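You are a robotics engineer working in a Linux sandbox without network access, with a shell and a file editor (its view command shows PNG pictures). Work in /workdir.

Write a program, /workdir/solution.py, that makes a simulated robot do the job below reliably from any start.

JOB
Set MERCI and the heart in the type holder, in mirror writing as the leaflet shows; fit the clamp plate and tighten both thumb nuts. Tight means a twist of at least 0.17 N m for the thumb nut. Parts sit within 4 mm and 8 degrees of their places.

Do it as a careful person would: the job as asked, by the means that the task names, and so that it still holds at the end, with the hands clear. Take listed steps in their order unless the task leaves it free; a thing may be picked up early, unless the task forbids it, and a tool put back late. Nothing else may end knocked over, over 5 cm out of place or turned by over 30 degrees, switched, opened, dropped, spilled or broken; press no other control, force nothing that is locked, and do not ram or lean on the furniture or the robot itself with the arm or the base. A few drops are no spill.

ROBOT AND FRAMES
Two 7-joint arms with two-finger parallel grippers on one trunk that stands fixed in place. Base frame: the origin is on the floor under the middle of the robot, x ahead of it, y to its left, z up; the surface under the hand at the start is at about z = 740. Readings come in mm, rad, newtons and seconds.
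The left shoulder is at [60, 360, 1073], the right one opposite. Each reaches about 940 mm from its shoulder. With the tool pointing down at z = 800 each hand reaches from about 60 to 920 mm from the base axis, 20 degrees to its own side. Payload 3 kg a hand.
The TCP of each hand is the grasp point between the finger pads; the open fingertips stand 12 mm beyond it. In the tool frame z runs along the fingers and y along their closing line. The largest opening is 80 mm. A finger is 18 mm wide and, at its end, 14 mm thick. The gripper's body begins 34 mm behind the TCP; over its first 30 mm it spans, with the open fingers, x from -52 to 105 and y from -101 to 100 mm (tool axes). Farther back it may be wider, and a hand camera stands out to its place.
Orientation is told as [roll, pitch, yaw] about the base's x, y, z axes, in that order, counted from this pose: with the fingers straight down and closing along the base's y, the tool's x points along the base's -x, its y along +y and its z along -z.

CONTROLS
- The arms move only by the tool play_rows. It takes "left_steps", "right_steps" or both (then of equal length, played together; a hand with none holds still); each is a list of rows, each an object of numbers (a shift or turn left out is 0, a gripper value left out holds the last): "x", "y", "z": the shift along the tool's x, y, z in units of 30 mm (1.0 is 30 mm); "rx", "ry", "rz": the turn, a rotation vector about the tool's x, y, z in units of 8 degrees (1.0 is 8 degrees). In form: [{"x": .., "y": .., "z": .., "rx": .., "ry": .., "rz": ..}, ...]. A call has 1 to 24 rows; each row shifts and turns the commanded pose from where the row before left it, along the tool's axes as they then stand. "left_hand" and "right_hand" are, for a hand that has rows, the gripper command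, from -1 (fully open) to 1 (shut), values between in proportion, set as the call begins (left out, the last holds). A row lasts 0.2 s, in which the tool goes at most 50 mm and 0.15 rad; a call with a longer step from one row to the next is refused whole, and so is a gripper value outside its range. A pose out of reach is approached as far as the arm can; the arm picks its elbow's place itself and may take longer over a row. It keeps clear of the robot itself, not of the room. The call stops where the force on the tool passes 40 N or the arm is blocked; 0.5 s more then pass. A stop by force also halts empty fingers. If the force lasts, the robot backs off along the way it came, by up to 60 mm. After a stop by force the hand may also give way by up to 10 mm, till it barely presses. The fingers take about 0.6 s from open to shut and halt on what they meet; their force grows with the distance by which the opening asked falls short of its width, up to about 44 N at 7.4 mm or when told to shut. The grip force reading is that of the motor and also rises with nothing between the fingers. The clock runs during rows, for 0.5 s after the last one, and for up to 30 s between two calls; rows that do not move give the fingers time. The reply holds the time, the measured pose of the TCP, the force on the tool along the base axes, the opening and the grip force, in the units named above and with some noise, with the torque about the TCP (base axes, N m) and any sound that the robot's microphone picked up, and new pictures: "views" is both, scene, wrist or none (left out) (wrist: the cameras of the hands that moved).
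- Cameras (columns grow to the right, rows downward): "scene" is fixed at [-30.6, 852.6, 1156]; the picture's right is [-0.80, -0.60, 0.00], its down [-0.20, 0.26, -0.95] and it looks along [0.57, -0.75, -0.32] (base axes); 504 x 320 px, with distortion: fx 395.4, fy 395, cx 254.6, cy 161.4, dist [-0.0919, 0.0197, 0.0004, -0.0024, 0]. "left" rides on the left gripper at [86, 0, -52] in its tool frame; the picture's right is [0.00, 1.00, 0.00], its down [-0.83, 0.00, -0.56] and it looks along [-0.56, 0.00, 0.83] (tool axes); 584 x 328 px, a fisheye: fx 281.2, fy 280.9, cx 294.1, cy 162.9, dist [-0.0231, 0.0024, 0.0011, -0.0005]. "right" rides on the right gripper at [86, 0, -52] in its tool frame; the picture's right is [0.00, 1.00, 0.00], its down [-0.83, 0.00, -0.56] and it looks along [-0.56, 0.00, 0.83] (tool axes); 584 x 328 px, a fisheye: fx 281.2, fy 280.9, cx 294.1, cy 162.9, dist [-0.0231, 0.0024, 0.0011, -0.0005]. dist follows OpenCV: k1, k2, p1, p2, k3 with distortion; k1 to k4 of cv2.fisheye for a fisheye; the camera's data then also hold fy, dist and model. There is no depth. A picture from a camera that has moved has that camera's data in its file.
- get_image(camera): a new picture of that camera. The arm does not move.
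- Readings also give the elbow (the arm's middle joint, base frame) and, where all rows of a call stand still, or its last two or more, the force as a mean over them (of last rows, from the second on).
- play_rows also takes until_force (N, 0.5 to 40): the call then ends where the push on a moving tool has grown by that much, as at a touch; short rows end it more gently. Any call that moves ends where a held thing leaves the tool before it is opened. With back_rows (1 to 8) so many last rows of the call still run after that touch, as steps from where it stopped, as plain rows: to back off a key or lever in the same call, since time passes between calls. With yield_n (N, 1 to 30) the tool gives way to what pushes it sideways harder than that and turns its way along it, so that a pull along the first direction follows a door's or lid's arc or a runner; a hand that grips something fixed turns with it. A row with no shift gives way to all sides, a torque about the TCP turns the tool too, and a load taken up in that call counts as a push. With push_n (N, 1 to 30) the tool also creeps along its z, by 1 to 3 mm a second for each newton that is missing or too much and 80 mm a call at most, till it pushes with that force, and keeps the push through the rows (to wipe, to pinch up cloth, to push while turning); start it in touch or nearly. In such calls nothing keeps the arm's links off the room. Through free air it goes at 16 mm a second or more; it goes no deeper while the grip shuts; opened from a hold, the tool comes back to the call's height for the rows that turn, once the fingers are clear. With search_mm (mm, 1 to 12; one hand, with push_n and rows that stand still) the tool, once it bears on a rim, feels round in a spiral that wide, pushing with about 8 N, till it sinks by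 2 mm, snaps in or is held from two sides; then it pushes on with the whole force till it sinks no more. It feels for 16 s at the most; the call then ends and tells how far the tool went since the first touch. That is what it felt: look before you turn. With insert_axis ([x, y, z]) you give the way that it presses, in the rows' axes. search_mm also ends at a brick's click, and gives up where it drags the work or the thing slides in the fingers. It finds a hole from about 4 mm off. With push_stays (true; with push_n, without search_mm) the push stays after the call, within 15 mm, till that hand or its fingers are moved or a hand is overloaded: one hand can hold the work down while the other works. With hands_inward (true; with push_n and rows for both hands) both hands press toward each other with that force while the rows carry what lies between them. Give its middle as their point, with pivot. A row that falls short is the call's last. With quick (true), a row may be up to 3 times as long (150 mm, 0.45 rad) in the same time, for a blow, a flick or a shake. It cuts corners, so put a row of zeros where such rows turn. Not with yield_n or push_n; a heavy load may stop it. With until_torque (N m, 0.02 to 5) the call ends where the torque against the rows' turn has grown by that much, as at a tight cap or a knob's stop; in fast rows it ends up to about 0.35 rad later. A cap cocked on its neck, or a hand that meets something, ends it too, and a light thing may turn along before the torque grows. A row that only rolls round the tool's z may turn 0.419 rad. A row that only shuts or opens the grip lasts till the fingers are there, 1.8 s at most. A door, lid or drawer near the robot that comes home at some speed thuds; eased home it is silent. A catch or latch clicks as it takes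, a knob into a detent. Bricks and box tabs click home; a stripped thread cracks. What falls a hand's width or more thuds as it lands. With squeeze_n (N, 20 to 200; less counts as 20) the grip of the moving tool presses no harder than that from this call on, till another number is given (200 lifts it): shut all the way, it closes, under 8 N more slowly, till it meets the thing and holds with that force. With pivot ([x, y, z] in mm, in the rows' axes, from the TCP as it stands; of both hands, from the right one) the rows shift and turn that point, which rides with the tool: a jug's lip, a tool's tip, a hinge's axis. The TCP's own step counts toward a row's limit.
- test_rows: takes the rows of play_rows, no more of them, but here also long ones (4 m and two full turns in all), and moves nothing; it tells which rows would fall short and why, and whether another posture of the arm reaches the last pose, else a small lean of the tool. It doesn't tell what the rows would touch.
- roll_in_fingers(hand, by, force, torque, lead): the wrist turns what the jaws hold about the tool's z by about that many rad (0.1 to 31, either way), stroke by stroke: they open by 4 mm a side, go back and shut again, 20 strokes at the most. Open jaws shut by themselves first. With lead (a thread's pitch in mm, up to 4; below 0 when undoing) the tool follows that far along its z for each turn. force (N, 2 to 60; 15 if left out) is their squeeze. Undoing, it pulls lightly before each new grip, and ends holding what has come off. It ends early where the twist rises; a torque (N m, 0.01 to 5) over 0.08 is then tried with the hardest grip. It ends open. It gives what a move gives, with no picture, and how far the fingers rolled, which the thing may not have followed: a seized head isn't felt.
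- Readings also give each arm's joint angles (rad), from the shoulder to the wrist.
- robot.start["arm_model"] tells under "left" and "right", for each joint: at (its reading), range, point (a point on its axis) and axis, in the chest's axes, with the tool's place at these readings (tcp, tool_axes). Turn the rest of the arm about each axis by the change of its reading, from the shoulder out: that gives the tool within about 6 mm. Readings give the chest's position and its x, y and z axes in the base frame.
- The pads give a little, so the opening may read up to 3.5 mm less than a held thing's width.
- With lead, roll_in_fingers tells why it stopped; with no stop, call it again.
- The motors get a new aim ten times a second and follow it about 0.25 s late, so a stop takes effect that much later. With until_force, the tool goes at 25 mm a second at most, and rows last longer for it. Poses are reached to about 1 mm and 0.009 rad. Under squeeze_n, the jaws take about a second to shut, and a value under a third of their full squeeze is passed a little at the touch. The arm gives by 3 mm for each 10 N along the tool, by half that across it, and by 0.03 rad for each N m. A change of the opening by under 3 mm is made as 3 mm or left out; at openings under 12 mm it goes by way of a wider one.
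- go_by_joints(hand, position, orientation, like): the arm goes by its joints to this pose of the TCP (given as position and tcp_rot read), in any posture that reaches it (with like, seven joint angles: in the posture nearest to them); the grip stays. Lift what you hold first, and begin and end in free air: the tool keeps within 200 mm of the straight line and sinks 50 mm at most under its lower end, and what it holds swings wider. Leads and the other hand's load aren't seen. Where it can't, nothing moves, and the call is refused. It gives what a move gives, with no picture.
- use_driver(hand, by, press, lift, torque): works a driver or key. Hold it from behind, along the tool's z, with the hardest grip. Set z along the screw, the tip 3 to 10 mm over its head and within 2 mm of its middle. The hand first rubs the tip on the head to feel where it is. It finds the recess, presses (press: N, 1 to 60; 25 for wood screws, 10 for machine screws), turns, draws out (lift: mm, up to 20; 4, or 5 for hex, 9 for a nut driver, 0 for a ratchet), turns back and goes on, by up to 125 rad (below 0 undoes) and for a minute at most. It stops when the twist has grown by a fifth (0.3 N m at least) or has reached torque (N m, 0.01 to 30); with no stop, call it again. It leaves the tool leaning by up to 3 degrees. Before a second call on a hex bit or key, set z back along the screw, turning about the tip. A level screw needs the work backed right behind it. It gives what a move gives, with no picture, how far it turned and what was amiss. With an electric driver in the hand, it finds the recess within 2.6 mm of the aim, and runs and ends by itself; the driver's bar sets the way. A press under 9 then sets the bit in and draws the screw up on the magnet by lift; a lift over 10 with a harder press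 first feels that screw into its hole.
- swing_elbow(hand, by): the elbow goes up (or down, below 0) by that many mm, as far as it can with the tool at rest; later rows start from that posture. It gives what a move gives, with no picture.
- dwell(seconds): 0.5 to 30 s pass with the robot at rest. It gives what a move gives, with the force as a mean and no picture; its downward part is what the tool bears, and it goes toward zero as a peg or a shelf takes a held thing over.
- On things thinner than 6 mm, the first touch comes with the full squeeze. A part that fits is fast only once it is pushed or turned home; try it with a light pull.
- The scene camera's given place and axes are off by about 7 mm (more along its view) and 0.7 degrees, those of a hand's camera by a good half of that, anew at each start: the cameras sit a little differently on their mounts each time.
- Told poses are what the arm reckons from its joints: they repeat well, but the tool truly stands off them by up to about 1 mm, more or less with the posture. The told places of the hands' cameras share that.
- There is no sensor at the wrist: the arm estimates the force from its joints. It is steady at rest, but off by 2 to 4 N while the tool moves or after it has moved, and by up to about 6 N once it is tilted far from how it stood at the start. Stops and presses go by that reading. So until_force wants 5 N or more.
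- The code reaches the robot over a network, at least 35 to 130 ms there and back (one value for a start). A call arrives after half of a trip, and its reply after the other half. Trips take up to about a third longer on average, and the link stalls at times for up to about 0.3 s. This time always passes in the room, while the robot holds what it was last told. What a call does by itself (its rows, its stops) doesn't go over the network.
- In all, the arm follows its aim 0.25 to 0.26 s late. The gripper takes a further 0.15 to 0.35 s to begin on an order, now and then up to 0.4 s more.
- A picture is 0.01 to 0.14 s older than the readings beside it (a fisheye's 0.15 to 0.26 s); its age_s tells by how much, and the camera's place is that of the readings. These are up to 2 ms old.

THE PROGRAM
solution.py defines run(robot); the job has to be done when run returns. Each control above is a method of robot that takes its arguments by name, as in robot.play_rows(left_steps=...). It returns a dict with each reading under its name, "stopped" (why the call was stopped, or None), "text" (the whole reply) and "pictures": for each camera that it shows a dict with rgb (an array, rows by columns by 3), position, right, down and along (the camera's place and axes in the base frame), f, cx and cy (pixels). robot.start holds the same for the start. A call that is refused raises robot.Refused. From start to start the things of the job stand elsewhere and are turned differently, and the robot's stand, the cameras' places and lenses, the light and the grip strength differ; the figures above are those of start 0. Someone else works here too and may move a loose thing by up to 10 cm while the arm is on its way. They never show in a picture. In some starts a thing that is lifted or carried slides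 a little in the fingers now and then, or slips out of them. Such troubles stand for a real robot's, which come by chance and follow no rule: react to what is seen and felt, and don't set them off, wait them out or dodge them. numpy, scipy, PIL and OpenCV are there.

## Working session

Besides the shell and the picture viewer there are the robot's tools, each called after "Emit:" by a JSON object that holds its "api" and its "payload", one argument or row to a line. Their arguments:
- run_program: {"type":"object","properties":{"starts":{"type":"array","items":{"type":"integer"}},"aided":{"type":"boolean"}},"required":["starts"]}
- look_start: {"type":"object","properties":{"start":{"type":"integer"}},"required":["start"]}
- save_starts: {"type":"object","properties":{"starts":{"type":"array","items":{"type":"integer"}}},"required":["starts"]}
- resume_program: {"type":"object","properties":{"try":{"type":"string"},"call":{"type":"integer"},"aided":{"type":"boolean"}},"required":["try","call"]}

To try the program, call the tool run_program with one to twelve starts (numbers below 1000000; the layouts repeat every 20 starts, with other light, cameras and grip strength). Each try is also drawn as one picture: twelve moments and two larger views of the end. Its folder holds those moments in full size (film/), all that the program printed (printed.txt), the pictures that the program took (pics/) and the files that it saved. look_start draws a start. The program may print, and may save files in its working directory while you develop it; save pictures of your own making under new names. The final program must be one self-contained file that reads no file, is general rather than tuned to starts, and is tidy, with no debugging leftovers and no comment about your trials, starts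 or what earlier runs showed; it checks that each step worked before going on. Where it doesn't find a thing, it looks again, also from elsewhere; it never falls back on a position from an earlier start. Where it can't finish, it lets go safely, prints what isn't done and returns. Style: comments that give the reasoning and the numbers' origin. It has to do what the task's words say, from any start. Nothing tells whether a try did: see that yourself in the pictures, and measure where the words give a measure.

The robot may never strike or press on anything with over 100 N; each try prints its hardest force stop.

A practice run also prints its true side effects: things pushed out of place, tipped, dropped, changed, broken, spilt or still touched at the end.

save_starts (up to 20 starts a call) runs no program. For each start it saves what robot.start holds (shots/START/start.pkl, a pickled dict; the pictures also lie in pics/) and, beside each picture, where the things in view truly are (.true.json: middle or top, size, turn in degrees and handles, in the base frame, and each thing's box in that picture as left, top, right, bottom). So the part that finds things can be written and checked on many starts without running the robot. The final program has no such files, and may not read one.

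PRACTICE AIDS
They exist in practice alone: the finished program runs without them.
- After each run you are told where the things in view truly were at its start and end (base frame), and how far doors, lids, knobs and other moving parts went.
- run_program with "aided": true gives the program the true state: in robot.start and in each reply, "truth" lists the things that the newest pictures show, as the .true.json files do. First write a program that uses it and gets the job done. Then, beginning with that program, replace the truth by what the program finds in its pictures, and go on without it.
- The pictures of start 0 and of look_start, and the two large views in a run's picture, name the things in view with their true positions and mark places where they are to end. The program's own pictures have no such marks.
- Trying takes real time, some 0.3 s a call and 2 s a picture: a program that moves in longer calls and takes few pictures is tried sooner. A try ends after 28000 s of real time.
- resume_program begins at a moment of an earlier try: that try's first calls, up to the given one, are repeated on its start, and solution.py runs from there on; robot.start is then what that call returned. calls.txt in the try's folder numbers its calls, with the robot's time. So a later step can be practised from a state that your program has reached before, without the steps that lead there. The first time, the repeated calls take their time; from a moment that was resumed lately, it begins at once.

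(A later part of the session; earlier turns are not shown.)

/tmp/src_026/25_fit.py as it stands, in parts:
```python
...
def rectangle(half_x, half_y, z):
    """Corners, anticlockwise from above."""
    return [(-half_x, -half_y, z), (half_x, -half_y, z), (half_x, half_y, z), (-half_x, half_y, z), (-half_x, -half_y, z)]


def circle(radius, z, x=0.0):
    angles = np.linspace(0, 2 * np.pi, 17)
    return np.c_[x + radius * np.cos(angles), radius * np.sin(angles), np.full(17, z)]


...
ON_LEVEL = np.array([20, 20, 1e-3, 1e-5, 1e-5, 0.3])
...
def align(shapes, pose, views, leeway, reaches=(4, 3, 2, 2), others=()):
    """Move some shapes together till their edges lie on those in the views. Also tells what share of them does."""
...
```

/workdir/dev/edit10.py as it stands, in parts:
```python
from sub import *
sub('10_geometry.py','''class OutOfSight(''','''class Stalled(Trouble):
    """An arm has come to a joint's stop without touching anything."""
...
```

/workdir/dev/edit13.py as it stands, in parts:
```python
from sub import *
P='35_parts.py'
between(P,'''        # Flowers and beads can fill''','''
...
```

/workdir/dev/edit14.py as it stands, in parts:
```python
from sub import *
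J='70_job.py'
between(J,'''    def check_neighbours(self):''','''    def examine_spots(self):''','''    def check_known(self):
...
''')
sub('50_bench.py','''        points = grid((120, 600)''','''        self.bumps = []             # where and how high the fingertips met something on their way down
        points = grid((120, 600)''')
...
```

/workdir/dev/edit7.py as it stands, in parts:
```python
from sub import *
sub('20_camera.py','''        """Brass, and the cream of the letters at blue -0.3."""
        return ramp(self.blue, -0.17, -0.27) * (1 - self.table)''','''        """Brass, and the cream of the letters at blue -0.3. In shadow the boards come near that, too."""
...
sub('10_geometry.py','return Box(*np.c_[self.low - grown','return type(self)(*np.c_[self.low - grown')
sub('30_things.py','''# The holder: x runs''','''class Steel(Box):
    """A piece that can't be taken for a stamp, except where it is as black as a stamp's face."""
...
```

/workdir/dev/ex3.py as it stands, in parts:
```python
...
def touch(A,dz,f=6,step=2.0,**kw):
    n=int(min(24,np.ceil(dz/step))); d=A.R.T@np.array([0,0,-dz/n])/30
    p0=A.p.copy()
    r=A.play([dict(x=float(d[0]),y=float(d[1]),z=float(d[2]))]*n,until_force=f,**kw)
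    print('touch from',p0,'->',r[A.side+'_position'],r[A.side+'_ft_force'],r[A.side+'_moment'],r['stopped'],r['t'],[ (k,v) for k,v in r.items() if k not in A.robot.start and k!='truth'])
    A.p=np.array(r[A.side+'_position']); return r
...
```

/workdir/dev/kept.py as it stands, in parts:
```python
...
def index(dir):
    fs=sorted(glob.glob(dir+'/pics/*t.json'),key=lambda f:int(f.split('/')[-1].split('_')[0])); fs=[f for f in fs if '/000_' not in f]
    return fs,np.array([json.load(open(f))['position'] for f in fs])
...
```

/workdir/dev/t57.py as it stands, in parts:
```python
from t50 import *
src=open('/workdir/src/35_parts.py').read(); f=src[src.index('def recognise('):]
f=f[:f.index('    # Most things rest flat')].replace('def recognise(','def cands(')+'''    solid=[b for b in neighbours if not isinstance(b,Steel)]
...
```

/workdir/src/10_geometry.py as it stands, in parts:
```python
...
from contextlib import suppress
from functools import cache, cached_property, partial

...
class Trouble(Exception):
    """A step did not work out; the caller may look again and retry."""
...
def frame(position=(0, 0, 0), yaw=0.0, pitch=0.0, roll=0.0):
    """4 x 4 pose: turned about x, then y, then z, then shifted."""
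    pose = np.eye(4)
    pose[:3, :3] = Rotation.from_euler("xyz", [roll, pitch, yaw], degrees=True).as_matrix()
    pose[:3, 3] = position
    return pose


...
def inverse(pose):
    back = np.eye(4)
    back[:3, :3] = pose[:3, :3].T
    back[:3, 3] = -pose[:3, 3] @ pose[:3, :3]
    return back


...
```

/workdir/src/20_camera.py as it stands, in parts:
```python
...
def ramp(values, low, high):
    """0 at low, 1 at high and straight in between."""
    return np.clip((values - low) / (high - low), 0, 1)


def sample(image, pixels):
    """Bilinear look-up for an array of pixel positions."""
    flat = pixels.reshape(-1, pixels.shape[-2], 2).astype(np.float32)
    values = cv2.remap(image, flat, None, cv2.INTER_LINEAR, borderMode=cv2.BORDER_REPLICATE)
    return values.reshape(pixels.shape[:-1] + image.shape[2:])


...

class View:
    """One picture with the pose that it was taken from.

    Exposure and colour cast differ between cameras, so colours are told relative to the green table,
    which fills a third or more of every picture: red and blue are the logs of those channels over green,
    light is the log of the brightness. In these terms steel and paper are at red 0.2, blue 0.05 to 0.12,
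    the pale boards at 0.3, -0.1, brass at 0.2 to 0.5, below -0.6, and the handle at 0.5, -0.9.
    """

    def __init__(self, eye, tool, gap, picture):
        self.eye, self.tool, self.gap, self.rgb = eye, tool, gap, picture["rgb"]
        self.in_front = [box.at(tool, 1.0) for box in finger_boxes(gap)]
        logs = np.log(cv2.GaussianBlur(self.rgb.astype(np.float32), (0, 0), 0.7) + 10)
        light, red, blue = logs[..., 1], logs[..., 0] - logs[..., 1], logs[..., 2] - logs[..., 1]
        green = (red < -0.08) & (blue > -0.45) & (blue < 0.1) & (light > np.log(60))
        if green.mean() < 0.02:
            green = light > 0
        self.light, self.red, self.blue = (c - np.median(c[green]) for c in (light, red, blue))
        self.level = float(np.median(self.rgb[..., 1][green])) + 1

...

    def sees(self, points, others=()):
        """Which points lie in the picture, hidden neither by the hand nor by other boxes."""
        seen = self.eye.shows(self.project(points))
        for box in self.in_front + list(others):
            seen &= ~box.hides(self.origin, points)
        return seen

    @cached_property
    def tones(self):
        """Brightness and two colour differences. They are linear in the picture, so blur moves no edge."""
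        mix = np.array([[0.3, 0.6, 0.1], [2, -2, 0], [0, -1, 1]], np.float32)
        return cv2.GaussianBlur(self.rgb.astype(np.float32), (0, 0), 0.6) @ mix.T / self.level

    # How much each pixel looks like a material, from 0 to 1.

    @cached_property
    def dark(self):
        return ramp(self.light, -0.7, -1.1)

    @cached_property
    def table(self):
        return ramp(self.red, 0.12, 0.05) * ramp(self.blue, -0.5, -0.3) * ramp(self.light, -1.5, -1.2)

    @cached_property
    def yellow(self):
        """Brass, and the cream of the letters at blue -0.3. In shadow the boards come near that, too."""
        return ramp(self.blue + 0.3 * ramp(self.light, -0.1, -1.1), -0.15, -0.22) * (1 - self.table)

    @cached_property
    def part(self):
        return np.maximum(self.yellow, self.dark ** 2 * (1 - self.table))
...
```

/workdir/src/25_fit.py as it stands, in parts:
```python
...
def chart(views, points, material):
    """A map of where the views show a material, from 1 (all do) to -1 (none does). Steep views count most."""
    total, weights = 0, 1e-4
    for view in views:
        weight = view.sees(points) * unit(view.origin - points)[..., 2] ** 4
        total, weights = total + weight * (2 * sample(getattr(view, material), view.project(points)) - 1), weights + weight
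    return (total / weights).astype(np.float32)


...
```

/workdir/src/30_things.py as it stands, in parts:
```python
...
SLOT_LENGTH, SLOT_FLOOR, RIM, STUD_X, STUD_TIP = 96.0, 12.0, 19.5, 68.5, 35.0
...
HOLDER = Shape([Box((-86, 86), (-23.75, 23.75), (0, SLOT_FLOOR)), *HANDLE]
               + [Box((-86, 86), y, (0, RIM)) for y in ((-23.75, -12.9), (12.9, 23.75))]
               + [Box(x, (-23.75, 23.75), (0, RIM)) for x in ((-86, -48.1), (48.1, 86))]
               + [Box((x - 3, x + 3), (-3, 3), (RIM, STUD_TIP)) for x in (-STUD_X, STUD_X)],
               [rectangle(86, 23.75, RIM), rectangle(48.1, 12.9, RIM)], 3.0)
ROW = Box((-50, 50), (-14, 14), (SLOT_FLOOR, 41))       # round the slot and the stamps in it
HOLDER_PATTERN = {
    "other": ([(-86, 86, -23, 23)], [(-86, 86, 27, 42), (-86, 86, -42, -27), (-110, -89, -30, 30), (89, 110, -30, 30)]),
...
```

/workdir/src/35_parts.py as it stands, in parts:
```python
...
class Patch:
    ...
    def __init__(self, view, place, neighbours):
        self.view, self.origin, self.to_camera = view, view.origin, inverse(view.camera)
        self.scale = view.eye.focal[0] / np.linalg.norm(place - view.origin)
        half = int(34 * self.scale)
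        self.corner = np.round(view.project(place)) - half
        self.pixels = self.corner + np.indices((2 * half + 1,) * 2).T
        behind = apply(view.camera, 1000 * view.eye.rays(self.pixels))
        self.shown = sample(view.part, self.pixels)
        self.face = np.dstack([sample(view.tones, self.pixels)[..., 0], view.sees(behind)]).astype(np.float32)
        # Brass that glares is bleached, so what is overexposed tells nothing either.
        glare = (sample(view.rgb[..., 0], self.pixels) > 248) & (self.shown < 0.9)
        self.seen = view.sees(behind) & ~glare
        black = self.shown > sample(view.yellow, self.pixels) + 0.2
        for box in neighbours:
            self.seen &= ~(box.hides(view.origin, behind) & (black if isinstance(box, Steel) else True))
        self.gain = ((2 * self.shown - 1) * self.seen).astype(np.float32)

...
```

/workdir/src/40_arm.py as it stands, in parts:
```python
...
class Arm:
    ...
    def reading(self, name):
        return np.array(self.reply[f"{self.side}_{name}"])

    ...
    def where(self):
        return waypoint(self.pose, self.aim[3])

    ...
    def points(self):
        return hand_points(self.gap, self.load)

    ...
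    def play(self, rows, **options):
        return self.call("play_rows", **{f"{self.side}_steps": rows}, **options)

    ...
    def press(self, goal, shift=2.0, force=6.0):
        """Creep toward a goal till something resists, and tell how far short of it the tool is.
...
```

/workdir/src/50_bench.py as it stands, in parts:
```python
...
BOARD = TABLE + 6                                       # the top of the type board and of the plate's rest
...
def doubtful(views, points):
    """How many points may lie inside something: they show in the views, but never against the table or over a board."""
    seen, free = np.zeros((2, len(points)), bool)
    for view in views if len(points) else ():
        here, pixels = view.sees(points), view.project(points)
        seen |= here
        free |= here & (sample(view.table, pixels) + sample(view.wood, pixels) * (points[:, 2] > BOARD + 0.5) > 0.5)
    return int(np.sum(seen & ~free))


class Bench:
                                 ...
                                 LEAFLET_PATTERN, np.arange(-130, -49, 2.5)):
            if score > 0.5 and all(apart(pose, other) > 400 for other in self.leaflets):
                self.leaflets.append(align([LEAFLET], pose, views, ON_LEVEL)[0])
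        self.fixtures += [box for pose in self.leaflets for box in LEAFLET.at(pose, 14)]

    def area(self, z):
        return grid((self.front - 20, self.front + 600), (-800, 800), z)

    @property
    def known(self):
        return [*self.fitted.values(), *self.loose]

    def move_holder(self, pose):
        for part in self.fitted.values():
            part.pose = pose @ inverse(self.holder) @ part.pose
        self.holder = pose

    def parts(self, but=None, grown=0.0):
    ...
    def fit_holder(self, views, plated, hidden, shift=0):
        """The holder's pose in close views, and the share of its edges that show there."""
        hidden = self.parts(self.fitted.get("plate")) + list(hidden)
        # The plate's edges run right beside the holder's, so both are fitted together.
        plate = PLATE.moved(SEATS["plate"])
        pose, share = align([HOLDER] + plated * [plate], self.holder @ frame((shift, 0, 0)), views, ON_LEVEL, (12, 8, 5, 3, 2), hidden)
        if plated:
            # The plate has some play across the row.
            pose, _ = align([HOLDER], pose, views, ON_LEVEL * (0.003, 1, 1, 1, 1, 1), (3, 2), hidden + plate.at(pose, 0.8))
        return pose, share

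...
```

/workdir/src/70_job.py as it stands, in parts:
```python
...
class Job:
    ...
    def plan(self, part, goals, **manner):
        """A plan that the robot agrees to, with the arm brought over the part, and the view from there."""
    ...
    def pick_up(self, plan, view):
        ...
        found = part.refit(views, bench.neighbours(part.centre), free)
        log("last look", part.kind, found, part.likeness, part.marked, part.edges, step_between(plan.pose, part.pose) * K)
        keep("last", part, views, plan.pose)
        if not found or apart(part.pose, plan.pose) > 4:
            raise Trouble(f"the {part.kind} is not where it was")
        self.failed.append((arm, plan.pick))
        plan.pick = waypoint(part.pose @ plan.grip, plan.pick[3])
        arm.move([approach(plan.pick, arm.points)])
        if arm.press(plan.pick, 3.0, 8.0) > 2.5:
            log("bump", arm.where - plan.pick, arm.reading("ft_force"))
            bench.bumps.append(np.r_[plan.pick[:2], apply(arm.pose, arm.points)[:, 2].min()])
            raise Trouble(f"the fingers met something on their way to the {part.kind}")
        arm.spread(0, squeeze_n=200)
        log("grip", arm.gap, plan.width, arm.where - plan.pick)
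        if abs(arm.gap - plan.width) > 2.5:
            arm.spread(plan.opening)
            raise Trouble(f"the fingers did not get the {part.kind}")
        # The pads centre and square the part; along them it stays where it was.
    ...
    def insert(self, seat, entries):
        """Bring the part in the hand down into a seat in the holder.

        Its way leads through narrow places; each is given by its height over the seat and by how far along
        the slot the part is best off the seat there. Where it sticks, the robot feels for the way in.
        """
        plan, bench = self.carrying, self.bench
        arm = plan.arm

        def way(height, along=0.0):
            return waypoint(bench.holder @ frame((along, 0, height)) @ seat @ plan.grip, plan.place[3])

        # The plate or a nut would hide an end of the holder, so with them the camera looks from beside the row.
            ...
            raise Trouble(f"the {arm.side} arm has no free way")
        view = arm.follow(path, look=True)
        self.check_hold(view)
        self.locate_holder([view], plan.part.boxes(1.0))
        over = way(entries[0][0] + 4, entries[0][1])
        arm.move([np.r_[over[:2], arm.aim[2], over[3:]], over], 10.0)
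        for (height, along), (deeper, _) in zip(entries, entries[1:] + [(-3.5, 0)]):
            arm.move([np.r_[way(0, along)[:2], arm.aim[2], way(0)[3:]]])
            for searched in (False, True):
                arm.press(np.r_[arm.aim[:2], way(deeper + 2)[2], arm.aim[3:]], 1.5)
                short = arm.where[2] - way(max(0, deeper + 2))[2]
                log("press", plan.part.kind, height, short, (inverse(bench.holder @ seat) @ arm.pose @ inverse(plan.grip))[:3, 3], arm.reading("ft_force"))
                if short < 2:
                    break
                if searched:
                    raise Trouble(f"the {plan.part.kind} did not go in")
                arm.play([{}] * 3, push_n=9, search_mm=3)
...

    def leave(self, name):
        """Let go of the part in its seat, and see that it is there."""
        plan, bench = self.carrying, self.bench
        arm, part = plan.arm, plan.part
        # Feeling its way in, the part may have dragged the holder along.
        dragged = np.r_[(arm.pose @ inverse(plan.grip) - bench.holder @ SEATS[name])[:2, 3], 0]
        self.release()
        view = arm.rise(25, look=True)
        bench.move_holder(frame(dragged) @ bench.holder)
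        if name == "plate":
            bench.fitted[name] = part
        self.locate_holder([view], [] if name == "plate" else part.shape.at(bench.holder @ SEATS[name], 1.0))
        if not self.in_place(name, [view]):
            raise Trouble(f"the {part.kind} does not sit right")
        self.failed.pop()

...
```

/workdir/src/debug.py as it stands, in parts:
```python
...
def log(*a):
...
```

```bash
cd /workdir && rm -rf /tmp/src_030 && cp -r src /tmp/src_030 && cat > dev/edit15.py <<'EOF'
import re
def sub(path, old, new):
    s = open(path).read()
    assert s.count(old) == 1, (path, s.count(old), old[:60])
    open(path, "w").write(s.replace(old, new))
S = "/workdir/src/"
# 1 holder model
sub(S + "30_things.py", "               [rectangle(86, 23.75, RIM), rectangle(48.1, 12.9, RIM)], 3.0)",
"""               [rectangle(86, 23.75, RIM), rectangle(48.1, 12.9, RIM)]
               + [[(x, -23.75, 0), (x, 23.75, 0)] for x in (-86, 86)]
               + [circle(2.6, STUD_TIP, x) for x in (-STUD_X, STUD_X)])""")
sub(S + "50_bench.py", """        pose, share = align([HOLDER] + plated * [plate], self.holder @ frame((shift, 0, 0)), views, ON_LEVEL, (12, 8, 5, 3, 2), hidden)
""", """        shapes, start = [HOLDER] + plated * [plate], self.holder @ frame((shift, 0, 0))
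        # A wide search finds a holder that was pushed aside, but it can be led astray by the edges of a shadow.
        wide, narrow = (align(shapes, start, views, ON_LEVEL, reaches, hidden) for reaches in ((12, 8, 5, 3, 2), (4, 3, 2)))
        pose, share = wide if wide[1] > narrow[1] + 0.02 else narrow
""")
# 2 second press
sub(S + "70_job.py", """        if arm.press(plan.pick, 3.0, 8.0) > 2.5:
""", """        # The wandering force estimate alone can end a press, so it takes two stops to tell of a touch.
        if all(arm.press(plan.pick, 3.0, 8.0) > 2.5 for _ in range(2)):
""")
# 4 memory
sub(S + "10_geometry.py", "from functools import cache, cached_property, partial", "from functools import cache, cached_property, lru_cache, partial")
s = open(S + "20_camera.py").read()
s = s.replace('''class View:
''', '''def recent(method):
    """A property that is stored for the views used last only, since those of all views would fill the memory."""
    return property(lru_cache(14)(method))


class View:
''')
old = s[s.index("        logs = np.log(cv2.Gaussian"):s.index("    @property\n    def camera")]
s = s.replace(old, '''        light, red, blue = self.logs()
        green = (red < -0.08) & (blue > -0.45) & (blue < 0.1) & (light > np.log(60))
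        if green.mean() < 0.02:
            green = light > 0
        self.neutral = [np.median(log[green]) for log in (light, red, blue)]
        self.level = float(np.median(self.rgb[..., 1][green])) + 1

    def logs(self):
        red, green, blue = cv2.split(np.log(cv2.GaussianBlur(self.rgb.astype(np.float32), (0, 0), 0.7) + 10))
        return green, red - green, blue - green

''')
old = s[s.index("    @cached_property\n    def tones"):]
s = s.replace(old, '''    @recent
    def tones(self):
        """Brightness and two colour differences. They are linear in the picture, so blur moves no edge."""
        mix = np.array([[0.3, 0.6, 0.1], [2, -2, 0], [0, -1, 1]], np.float32)
        return cv2.GaussianBlur(self.rgb.astype(np.float32), (0, 0), 0.6) @ mix.T / self.level

    @recent
    def looks(self):
        """How much each pixel looks like each material, from 0 to 1."""
        light, red, blue = (values - neutral for values, neutral in zip(self.logs(), self.neutral))
        dark = ramp(light, -0.7, -1.1)
        table = ramp(red, 0.12, 0.05) * ramp(blue, -0.5, -0.3) * ramp(light, -1.5, -1.2)
        # Brass, and the cream of the letters at blue -0.3. In shadow the boards come near that, too.
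        yellow = ramp(blue + 0.3 * ramp(light, -0.1, -1.1), -0.15, -0.22) * (1 - table)
        part = np.maximum(yellow, dark ** 2 * (1 - table))
        wood = ramp(red, 0.2, 0.26) * ramp(blue, 0.02, -0.03) * (1 - part)
        grey = ramp(red, 0.06, 0.12) * ramp(blue, -0.08, -0.01)
        return {"dark": dark, "table": table, "yellow": yellow, "part": part, "wood": wood, "grey": grey,
                "other": (1 - table) * (1 - wood),
                "paper": grey * ramp(blue, 0.24, 0.17) * ramp(light, -0.9, -0.6),
                "brown": ramp(blue, -0.3, -0.5) * ramp(red, 0.3, 0.4)}
''')
s = s.replace("self.neutral = [np.median(log[green]) for log in (light, red, blue)]", "self.neutral = [np.median(values[green]) for values in (light, red, blue)]")
open(S + "20_camera.py", "w").write(s)
sub(S + "25_fit.py", "getattr(view, material)", "view.looks[material]")
sub(S + "35_parts.py", "sample(view.part, self.pixels)", 'sample(view.looks["part"], self.pixels)')
sub(S + "35_parts.py", "sample(view.yellow, self.pixels)", 'sample(view.looks["yellow"], self.pixels)')
sub(S + "50_bench.py", """        free |= here & (sample(view.table, pixels) + sample(view.wood, pixels) * (points[:, 2] > BOARD + 0.5) > 0.5)
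""", """        table, wood = (sample(view.looks[material], pixels) for material in ("table", "wood"))
        free |= here & (table + wood * (points[:, 2] > BOARD + 0.5) > 0.5)
""")
EOF
python3 dev/edit15.py && grep -n "view\.\(light\|red\|blue\|dark\|table\|yellow\|part\|wood\|other\|grey\|paper\|brown\)" src/[0-9]*.py; sed -n 50,125p src/20_camera.py; ls /workdir; ls /workdir/runs 2>/dev/null | tail -40
```

```text
        inside = ((pixels > 2) & (pixels < self.size - 3)).all(-1)
        return inside & (np.linalg.norm(pixels - self.centre, axis=-1) < 285)


def recent(method):
    """A property that is stored for the views used last only, since those of all views would fill the memory."""
    return property(lru_cache(14)(method))


class View:
    """One picture with the pose that it was taken from.

    Exposure and colour cast differ between cameras, so colours are told relative to the green table,
    which fills a third or more of every picture: red and blue are the logs of those channels over green,
    light is the log of the brightness. In these terms steel and paper are at red 0.2, blue 0.05 to 0.12,
    the pale boards at 0.3, -0.1, brass at 0.2 to 0.5, below -0.6, and the handle at 0.5, -0.9.
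    """

    def __init__(self, eye, tool, gap, picture):
        self.eye, self.tool, self.gap, self.rgb = eye, tool, gap, picture["rgb"]
        self.in_front = [box.at(tool, 1.0) for box in finger_boxes(gap)]
        light, red, blue = self.logs()
        green = (red < -0.08) & (blue > -0.45) & (blue < 0.1) & (light > np.log(60))
        if green.mean() < 0.02:
            green = light > 0
        self.neutral = [np.median(values[green]) for values in (light, red, blue)]
        self.level = float(np.median(self.rgb[..., 1][green])) + 1

    def logs(self):
        red, green, blue = cv2.split(np.log(cv2.GaussianBlur(self.rgb.astype(np.float32), (0, 0), 0.7) + 10))
        return green, red - green, blue - green

    @property
    def camera(self):
        return self.tool @ self.eye.mount

    @property
    def origin(self):
        return self.camera[:3, 3]

    def project(self, points):
        return self.eye.pixels(apply(inverse(self.camera), points))

    def on_level(self, pixels, z):
        """Where the rays through pixels meet a level plane."""
        rays = self.eye.rays(np.asarray(pixels, float)) @ self.camera[:3, :3].T
        return self.origin + rays * (z - self.origin[2]) / np.minimum(rays[..., 2:], -0.01)

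    def sees(self, points, others=()):
        """Which points lie in the picture, hidden neither by the hand nor by other boxes."""
        seen = self.eye.shows(self.project(points))
        for box in self.in_front + list(others):
            seen &= ~box.hides(self.origin, points)
        return seen

    @recent
    def tones(self):
        """Brightness and two colour differences. They are linear in the picture, so blur moves no edge."""
        mix = np.array([[0.3, 0.6, 0.1], [2, -2, 0], [0, -1, 1]], np.float32)
        return cv2.GaussianBlur(self.rgb.astype(np.float32), (0, 0), 0.6) @ mix.T / self.level

    @recent
    def looks(self):
        """How much each pixel looks like each material, from 0 to 1."""
        light, red, blue = (values - neutral for values, neutral in zip(self.logs(), self.neutral))
        dark = ramp(light, -0.7, -1.1)
        table = ramp(red, 0.12, 0.05) * ramp(blue, -0.5, -0.3) * ramp(light, -1.5, -1.2)
        # Brass, and the cream of the letters at blue -0.3. In shadow the boards come near that, too.
        yellow = ramp(blue + 0.3 * ramp(light, -0.1, -1.1), -0.15, -0.22) * (1 - table)
        part = np.maximum(yellow, dark ** 2 * (1 - table))
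        wood = ramp(red, 0.2, 0.26) * ramp(blue, 0.02, -0.03) * (1 - part)
        grey = ramp(red, 0.06, 0.12) * ramp(blue, -0.08, -0.01)
        return {"dark": dark, "table": table, "yellow": yellow, "part": part, "wood": wood, "grey": grey,
                "other": (1 - table) * (1 - wood),
                "paper": grey * ramp(blue, 0.24, 0.17) * ramp(light, -0.9, -0.6),
                "brown": ramp(blue, -0.3, -0.5) * ramp(red, 0.3, 0.4)}
__pycache__
build.sh
dev
pics
runs
shots
solution.py
src
start0
026_start25
026_start28
026_start29
026_start31
026_start35
026_start39
027_start20
027_start21
027_start22
027_start26
027_start27
027_start30
027_start32
027_start33
028_start20
028_start21
028_start23
028_start24
028_start25
028_start27
028_start32
028_start33
029_start34
029_start36
029_start37
029_start38
029_start40
029_start41
029_start42
029_start43
030_start36
030_start44
030_start45
030_start46
030_start47
030_start48
030_start49
030_start50
030_start51
030_start52
```

```bash
cd /workdir/runs && grep -h -B1 -A1 " search " 029_*/log.txt 030_*/log.txt 028_*/log.txt | cut -c1-260 | head -80; echo; grep -h " press nut" 029_*/log.txt 030_*/log.txt | cut -c1-120 | head -50
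```

```text
 196   357    stopped: play_rows stopped in row 3 (left hand): it sank and bears again, or is held from two sides; the commanded pose is now the measured one
 196   357 search stopped in row 3 (left hand): it sank and bears again, or is held from two sides; the commanded pose is now the measured one ['chest position: [0.1, 0.1, 1073.1]', 'chest axes: [[1.0, 0.0, -0.0001], [0.0, 1.0, 0.0], [0.0001, 0.0, 1.0]]', 'sto
 197   358 press heart 7.50 1.67 [0.3 1.8 1.7] [-0.6 0.8 0.9]
--
 168   312 press R 7.50 2.36 [0.3 0.3 2.4] [0.1 -0.6 -0.6]
 169   329 search None ['the left tool went since the first touch: [-2.4, 0.4, -0.8]', 'chest position: [-0.3, -0.2, 1073.0]', 'chest axes: [[1.0, 0.0, 0.0002], [0.0, 1.0, 0.0001], [-0.0002, -0.0001, 1.0]]']
 170   330 press R 7.50 1.56 [-1.9 -0.2 1.6] [0.4 -3.1 -0.7]
--
 218   394 press plate 15.50 14.51 [0.7 -0.2 14.5] [1.3 1.5 0.2]
 219   412 search None ['the left tool went since the first touch: [-2.3, -1.1, -1.9]', 'chest position: [-0.1, 0.1, 1073.0]', 'chest axes: [[1.0, 0.0, 0.0], [0.0, 1.0, 0.0], [0.0, 0.0, 1.0]]']
 220   414 press plate 15.50 -1.99 [0.4 -2.3 -2.0] [0.0 3.6 0.0]
--
 285   547    stopped: play_rows stopped in row 3 (left hand): it sank and bears again, or is held from two sides; the commanded pose is now the measured one
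 285   547 search stopped in row 3 (left hand): it sank and bears again, or is held from two sides; the commanded pose is now the measured one ['chest position: [0.2, 0.0, 1073.1]', 'chest axes: [[1.0, 0.0, 0.0], [0.0, 1.0, -0.0001], [0.0, 0.0001, 1.0]]', 'sto
 286   550 press plate 21.50 -0.01 [-1.1 -0.9 17.5] [-0.9 -0.9 -3.0]
 288   554 press plate 15.50 5.89 [0.3 -0.2 5.9] [0.2 0.6 -1.5]
 289   571 search None ['the left tool went since the first touch: [-2.7, 2.7, -0.1]', 'chest position: [0.2, -0.2, 1073.1]', 'chest axes: [[1.0, 0.0, 0.0], [0.0, 1.0, 0.0001], [0.0, -0.0001, 1.0]]']
 290   572 press plate 15.50 0.69 [2.0 -2.7 0.7] [-0.8 -0.5 1.7]
--
 279   494 press nut 4.00 3.54 [-0.1 -0.9 3.5] [1.1 -0.4 1.5]
 280   511 search None ['the left tool went since the first touch: [2.1, 5.6, -5.7]', 'chest position: [-0.4, 0.3, 1072.8]', 'chest axes: [[1.0, 0.0, 0.0002], [0.0, 1.0, -0.0002], [-0.0002, 0.0002, 1.0]]']
 281   512 press nut 4.00 -2.36 [2.9 4.3 -2.4] [2.2 2.4 6.5]
--
 293   535    stopped: play_rows stopped in row 3 (left hand): it sank and bears again, or is held from two sides; the commanded pose is now the measured one
 293   535 search stopped in row 3 (left hand): it sank and bears again, or is held from two sides; the commanded pose is now the measured one ['chest position: [-0.1, -0.1, 1073.1]', 'chest axes: [[1.0, 0.0, 0.0], [0.0, 1.0, 0.0], [0.0, 0.0, 1.0]]', 'stopped 
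 294   536 press heart 7.50 0.03 [2.2 0.0 0.0] [2.4 -0.5 4.3]
--
 406   669    stopped: play_rows stopped in row 3 (right hand): it sank and bears again, or is held from two sides; the commanded pose is now the measured one
 406   669 search stopped in row 3 (right hand): it sank and bears again, or is held from two sides; the commanded pose is now the measured one ['chest position: [-0.1, -0.1, 1073.0]', 'chest axes: [[1.0, 0.0, 0.0], [0.0, 1.0, 0.0], [0.0, 0.0, 1.0]]', 'stopped
 407   672 press plate 21.50 -0.27 [0.4 0.6 17.2] [0.9 -0.4 -3.3]
--
 278   470    stopped: play_rows stopped in row 3 (right hand): it sank and bears again, or is held from two sides; the commanded pose is now the measured one
 278   470 search stopped in row 3 (right hand): it sank and bears again, or is held from two sides; the commanded pose is now the measured one ['chest position: [0.2, -0.0, 1073.0]', 'chest axes: [[1.0, 0.0, 0.0], [0.0, 1.0, 0.0], [0.0, 0.0, 1.0]]', 'stopped 
 279   471 press plate 15.50 -0.78 [1.0 0.7 -0.8] [1.3 -0.8 -1.0]
--
 348   634 press nut 4.00 2.47 [-0.4 -0.4 2.5] [0.9 0.1 0.2]
 349   651 search None ['the left tool went since the first touch: [0.6, -0.3, -9.2]', 'chest position: [-0.1, -0.1, 1073.0]', 'chest axes: [[1.0, 0.0, 0.0002], [0.0, 1.0, -0.0001], [-0.0002, 0.0001, 1.0]]']
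 350   652 press nut 4.00 -8.53 [0.0 -0.3 -8.5] [-1.6 2.3 0.9]
--
 371   698    stopped: play_rows stopped in row 3 (right hand): it sank and bears again, or is held from two sides; the commanded pose is now the measured one
 371   698 search stopped in row 3 (right hand): it sank and bears again, or is held from two sides; the commanded pose is now the measured one ['chest position: [0.1, -0.1, 1073.0]', 'chest axes: [[1.0, 0.0, 0.0], [0.0, 1.0, -0.0001], [0.0, 0.0001, 1.0]]', 's
 372   699 press nut 4.00 -1.50 [3.1 3.5 -1.5] [-0.2 -0.6 -0.2]
--
 213   371    stopped: play_rows stopped in row 3 (right hand): it sank and bears again, or is held from two sides; the commanded pose is now the measured one
 213   371 search stopped in row 3 (right hand): it sank and bears again, or is held from two sides; the commanded pose is now the measured one ['chest position: [-0.0, 0.2, 1073.0]', 'chest axes: [[1.0, 0.0, 0.0], [0.0, 1.0, 0.0], [0.0, 0.0, 1.0]]', 'stopped 
 214   372 press plate 15.50 0.04 [-0.3 0.6 0.1] [-0.5 -0.4 3.3]
--
 446   740 press nut 4.00 2.32 [0.5 -0.0 2.3] [-1.3 0.0 1.7]
 447   750 search None ['the right tool went since the first touch: [3.7, -8.3, -0.8]', 'chest position: [0.2, -0.0, 1073.1]', 'chest axes: [[1.0, 0.0, 0.0], [0.0, 1.0, -0.0001], [0.0, 0.0001, 1.0]]']
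 448   751 press nut 4.00 -1.28 [0.3 -9.0 -1.3] [6.9 4.6 8.6]
--
 289   518 press nut 4.00 3.52 [-0.4 0.2 3.5] [1.2 -0.5 -0.6]
 290   529 search None ['the left tool went since the first touch: [-0.2, 9.2, -4.7]', 'chest position: [-0.1, 0.2, 1073.1]', 'chest axes: [[1.0, 0.0, 0.0002], [0.0, 1.0, 0.0], [-0.0002, 0.0, 1.0]]']
 291   530 press nut 4.00 -1.28 [5.4 7.4 -1.3] [-6.3 -0.2 8.9]
--
 420   731    stopped: play_rows stopped in row 3 (left hand): it sank and bears again, or is held from two sides; the commanded pose is now the measured one
 420   731 search stopped in row 3 (left hand): it sank and bears again, or is held from two sides; the commanded pose is now the measured one ['chest position: [-0.0, 0.2, 1073.1]', 'chest axes: [[1.0, 0.0, 0.0], [0.0, 1.0, -0.0001], [0.0, 0.0001, 1.0]]', 'st
 421   732 press heart 7.50 3.08 [-0.9 4.2 3.1] [0.5 0.1 1.7]
--
 562   949 press nut 4.00 3.35 [-0.2 -0.3 3.3] [-1.7 0.3 0.4]
 563   966 search None ['the right tool went since the first touch: [-5.9, 1.2, -5.0]', 'chest position: [-0.1, 0.2, 1073.1]', 'chest axes: [[1.0, 0.0, 0.0001], [0.0, 1.0, -0.0001], [-0.0001, 0.0001, 1.0]]']
 564   967 press nut 4.00 -1.75 [-0.9 5.6 -1.8] [0.7 2.0 5.7]
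--
 434   703 press nut 4.00 3.99 [-0.7 -0.2 4.0] [-0.1 -0.8 0.0]
 435   720 search None ['the left tool went since the first touch: [1.6, 4.8, -4.9]', 'chest position: [-0.1, 0.0, 1073.0]', 'chest axes: [[1.0, 0.0, 0.0002], [0.0, 1.0, -0.0001], [-0.0002, 0.0001, 1.0]]']
 436   720 press nut 4.00 -1.01 [1.7 4.0 -1.0] [-6.0 3.8 8.3]
--
 436   728 press plate 15.50 13.71 [0.1 0.2 13.7] [0.5 0.6 -0.9]
 437   746 search None ['the right tool went since the first touch: [-5.3, -1.1, -1.4]', 'chest position: [0.0, 0.1, 1073.1]', 'chest axes: [[1.0, 0.0, -0.0001], [0.0, 1.0, 0.0], [0.0001, 0.0, 1.0]]']
 438   747 press plate 15.50 -1.29 [-4.9 -1.5 -1.3] [4.5 -0.2 5.3]

 231   414 press nut 4.00 -0.86 [0.0 -0.8 -0.9] [2.0 -2.3 2.0]
 245   434 press nut 4.00 -0.30 [0.5 0.8 -0.3] [1.5 -0.1 2.2]
 310   533 press nut 4.00 -0.56 [-0.0 -0.4 -0.6] [0.0 0.5 0.8]
 324   554 press nut 4.00 -0.62 [0.1 0.2 -0.6] [-0.1 -1.1 -3.5]
 237   437 press nut 4.00 -0.21 [0.1 -0.7 -0.2] [2.6 2.8 0.9]
 251   457 press nut 4.00 -0.10 [-0.2 0.1 -0.1] [-1.5 1.0 1.4]
 305   594 press nut 4.00 -0.33 [-0.5 -0.4 -0.3] [-1.5 0.3 0.7]
 319   616 press nut 4.00 -0.52 [0.1 0.4 -0.5] [-0.7 1.2 2.8]
 260   463 press nut 4.00 -0.70 [0.3 0.1 -0.7] [3.0 3.7 1.0]
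 279   494 press nut 4.00 3.54 [-0.1 -0.9 3.5] [1.1 -0.4 1.5]
 281   512 press nut 4.00 -2.36 [2.9 4.3 -2.4] [2.2 2.4 6.5]
 340   594 press nut 4.00 -1.21 [0.4 -0.1 -1.2] [2.1 1.5 -0.5]
 333   555 press nut 4.00 -0.83 [0.0 0.5 -0.8] [0.4 0.3 -1.6]
 347   577 press nut 4.00 -0.24 [-0.1 0.1 -0.2] [1.3 1.7 -0.8]
 329   594 press nut 4.00 -0.22 [0.5 0.3 -0.2] [-1.5 0.4 1.0]
 346   620 press nut 4.00 -0.39 [0.1 -0.0 -0.4] [1.2 -0.2 1.9]
 424   697 press nut 4.00 -0.07 [-0.5 0.3 -0.1] [0.6 -1.4 -0.5]
 438   718 press nut 4.00 -0.50 [0.0 -0.2 -0.5] [0.9 0.1 -1.6]
 257   456 press nut 4.00 -0.41 [0.2 0.1 -0.4] [0.4 0.9 -0.1]
 271   475 press nut 4.00 -0.22 [0.0 -0.2 -0.2] [0.4 2.1 -0.1]
 294   493 press nut 4.00 -0.68 [0.1 -0.0 -0.7] [0.9 -1.1 -4.8]
 308   514 press nut 4.00 -0.21 [0.2 0.2 -0.2] [0.9 -1.6 -1.7]
 348   634 press nut 4.00 2.47 [-0.4 -0.4 2.5] [0.9 0.1 0.2]
 350   652 press nut 4.00 -8.53 [0.0 -0.3 -8.5] [-1.6 2.3 0.9]
 370   692 press nut 4.00 3.60 [0.5 0.4 3.6] [0.3 -0.6 -0.4]
 372   699 press nut 4.00 -1.50 [3.1 3.5 -1.5] [-0.2 -0.6 -0.2]
 489   945 press nut 4.00 -0.14 [0.0 -0.4 -0.1] [0.2 1.6 0.3]
 229   396 press nut 4.00 -0.31 [0.4 1.0 -0.3] [0.2 -0.4 -0.3]
 243   416 press nut 4.00 -0.18 [-0.2 -0.1 -0.2] [-1.0 -1.0 -0.5]
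 432   718 press nut 4.00 -0.57 [-0.9 -0.3 -0.6] [-0.5 2.2 0.9]
 446   740 press nut 4.00 2.32 [0.5 -0.0 2.3] [-1.3 0.0 1.7]
 448   751 press nut 4.00 -1.28 [0.3 -9.0 -1.3] [6.9 4.6 8.6]
 289   518 press nut 4.00 3.52 [-0.4 0.2 3.5] [1.2 -0.5 -0.6]
 291   530 press nut 4.00 -1.28 [5.4 7.4 -1.3] [-6.3 -0.2 8.9]
 306   554 press nut 4.00 -0.32 [0.8 0.6 -0.3] [1.6 -0.7 -3.0]
 238   435 press nut 4.00 -0.05 [-0.0 0.0 -0.0] [0.0 0.3 -0.6]
 252   457 press nut 4.00 -0.21 [-0.2 0.1 -0.2] [0.1 -0.6 0.0]
 548   928 press nut 4.00 -0.18 [-0.5 -0.1 -0.2] [-1.7 -1.3 1.2]
 562   949 press nut 4.00 3.35 [-0.2 -0.3 3.3] [-1.7 0.3 0.4]
 564   967 press nut 4.00 -1.75 [-0.9 5.6 -1.8] [0.7 2.0 5.7]
```

```bash
cd /workdir && cat > dev/edit16.py <<'EOF'
def sub(path, old, new):
    s = open(path).read()
    assert s.count(old) == 1, (path, s.count(old), old[:60])
    open(path, "w").write(s.replace(old, new))
S = "/workdir/src/"
s = open(S + "70_job.py").read()
old = s[s.index("            for searched in (False, True):"):s.index("    def leave(self")]
sub(S + "70_job.py", old, '''            for force, feeling in ((6, False), (10, False), (6, True)):
                if feeling:
                    arm.play([{}] * 3, push_n=9, search_mm=3)
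                    log("search", arm.reply["stopped"], arm.reply["text"].split("\\n")[-3:-2])
                    arm.aim = arm.where
                arm.press(np.r_[arm.aim[:2], way(deeper + 2)[2], arm.aim[3:]], 1.5, force)
                short = arm.where[2] - way(max(0, deeper + 2))[2]
                log("press", plan.part.kind, force, height, short, (inverse(bench.holder @ seat) @ arm.pose @ inverse(plan.grip))[:3, 3], arm.reading("ft_force"))
                if short < 2:
                    break
            else:
                raise Trouble(f"the {plan.part.kind} did not go in")

''')
sub(S + "70_job.py", "Where it sticks, the robot feels for the way in.", "Where it sticks, the robot presses a little\n        harder, and only then feels for the way in, since that can drag the holder along.")
s = open(S + "20_camera.py").read()
EOF
python3 dev/edit16.py; grep -n "on_level" src/[0-9]*.py; ./build.sh; cat dev/kept.py | head -50; cat dev/t64.py | head -40
```

```text
src/20_camera.py:93:    def on_level(self, pixels, z):
2195 solution.py
import sys; sys.path.insert(0,'/workdir/dev')
from data import *
S=lib()
import json,functools
@functools.cache
def index(dir):
    fs=sorted(glob.glob(dir+'/pics/*t.json'),key=lambda f:int(f.split('/')[-1].split('_')[0])); fs=[f for f in fs if '/000_' not in f]
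    return fs,np.array([json.load(open(f))['position'] for f in fs])
def find(dir,d):
    fs,P=index(dir)
    if 'i' in d: return fs[d['i']][:-4]+'png'
    return fs[np.argmin(np.linalg.norm(P-(d['tool']@d['eye']['told'])[:3,3],axis=1)+0.004*np.abs(np.array([int(f.split('/')[-1].split('_')[0]) for f in fs])-d['n']*1.2))][:-4]+'png'
class Kept(dict):
    def __missing__(self,key):
        if key=='V':
            V=[]
            for d in self['views']:
                e=S.Eye.__new__(S.Eye); e.__dict__.update(d['eye'])
                if int(self['run'][:3])<=20: e.mount=S.frame((-0.2,0,1.5))@e.mount
                rgb=cv2.imread(find(self['dir'],d))[:,:,::-1].copy()
                v=S.View(e,d['tool'],d['gap'],{'rgb':rgb}); v.n=d['n']; v.side=d['side']; v.truth=d.get('truth'); V.append(v)
            return V
        if key=='B': return [S.Box(*np.c_[l,h],p) for l,h,p in self['boxes']]
        raise KeyError(key)
def kept(run):
    out=[]
    for f in sorted(glob.glob('/workdir/runs/%s/kept.pkl'%(run if '_' in run else run+'*'))):
        out+=[Kept(k,dir=f[:-9],run=f.split('/')[3]) for k in pickle.load(open(f,'rb'))]
    return out
def tiles(k,zoom=2,half=64):
    T=[]
    for v in k['V']:
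        if k['tag']=='survey': im=draw(S,v,[],1)
        elif k['tag']=='holder': im=draw(S,v,[(S.HOLDER,k['ref'])],1)
        elif k['kind']=='plate': im=draw(S,v,[(S.PLATE,k['ref'],(0,255,0)),(S.PLATE,k['pose'])],1)
        else:
            p=S.Part(k['kind'],k['pose']); c=k['ref'][:3,3] if k['tag']=='examine' else p.centre
            im=draw_part(S,v,[p],zoom,(c,half)); o=np.round(v.project(c))-half
            for h in p.shape.hulls if k['tag']!='examine' else []:
                q=(v.project(S.apply(k['ref'],h))-o+0.5)*zoom-0.5
                cv2.polylines(im,[cv2.convexHull(np.int32(q*16))],True,(0,255,0),1,cv2.LINE_AA,4)
        T.append(label(im,'%s %d %s %s'%(k['run'].replace('start',''),v.n,k['tag'],k['kind'])))
    return T
if __name__=='__main__':
    K=kept(sys.argv[1]); tags=sys.argv[2].split(','); a,b=(int(x) for x in sys.argv[3:5]) if len(sys.argv)>3 else (0,9999)
    T=[t for k in K if (k['tag'] in tags or '%s:%s'%(k['tag'],k['kind']) in tags) and a<=k['n']<=b for t in tiles(k)][:25]
    sheet(T,min(len(T),1300//max(t.shape[1] for t in T)))
import pickle,numpy as np
rows=[r for r in pickle.load(open('/tmp/h.pkl','rb')) if r]; print(len(rows))
def err(s): return max(abs(s[0]),abs(s[1]),abs(s[5])*70)
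def stat(name,f):
    e=np.array([err(f(r)[1]) for r in rows]); print(name,np.round(np.percentile(e,[50,90,99]),2),'share',np.round(np.percentile([f(r)[0] for r in rows],[1,10,50]),2),(e>3).sum(),[(r[0][9:],r[1],float(round(x,1))) for r,x in zip(rows,e) if x>3][:6])
for m in range(3):
    stat((m,'wide'),lambda r:r[4][4*m])
    for name,b in (('2',(0,0.02,-9,-9)),('4',(0,0.02,0,0)),('4b',(0,0.03,-0.02,-0.02))):
        stat((m,name),lambda r:r[4][4*m+int(np.argmax([r[4][4*m+i][0]+b[i] for i in range(4)]))])
```

```bash
cd /workdir && python3 - <<'EOF'
p='src/20_camera.py'; s=open(p).read()
a=s.index("    def on_level"); b=s.index("    def sees")
open(p,'w').write(s[:a]+s[b:])
EOF
sed -i 's/^STOP_AT = .*/STOP_AT = None/' src/debug.py && ./build.sh
```

```text
2190 solution.py
```

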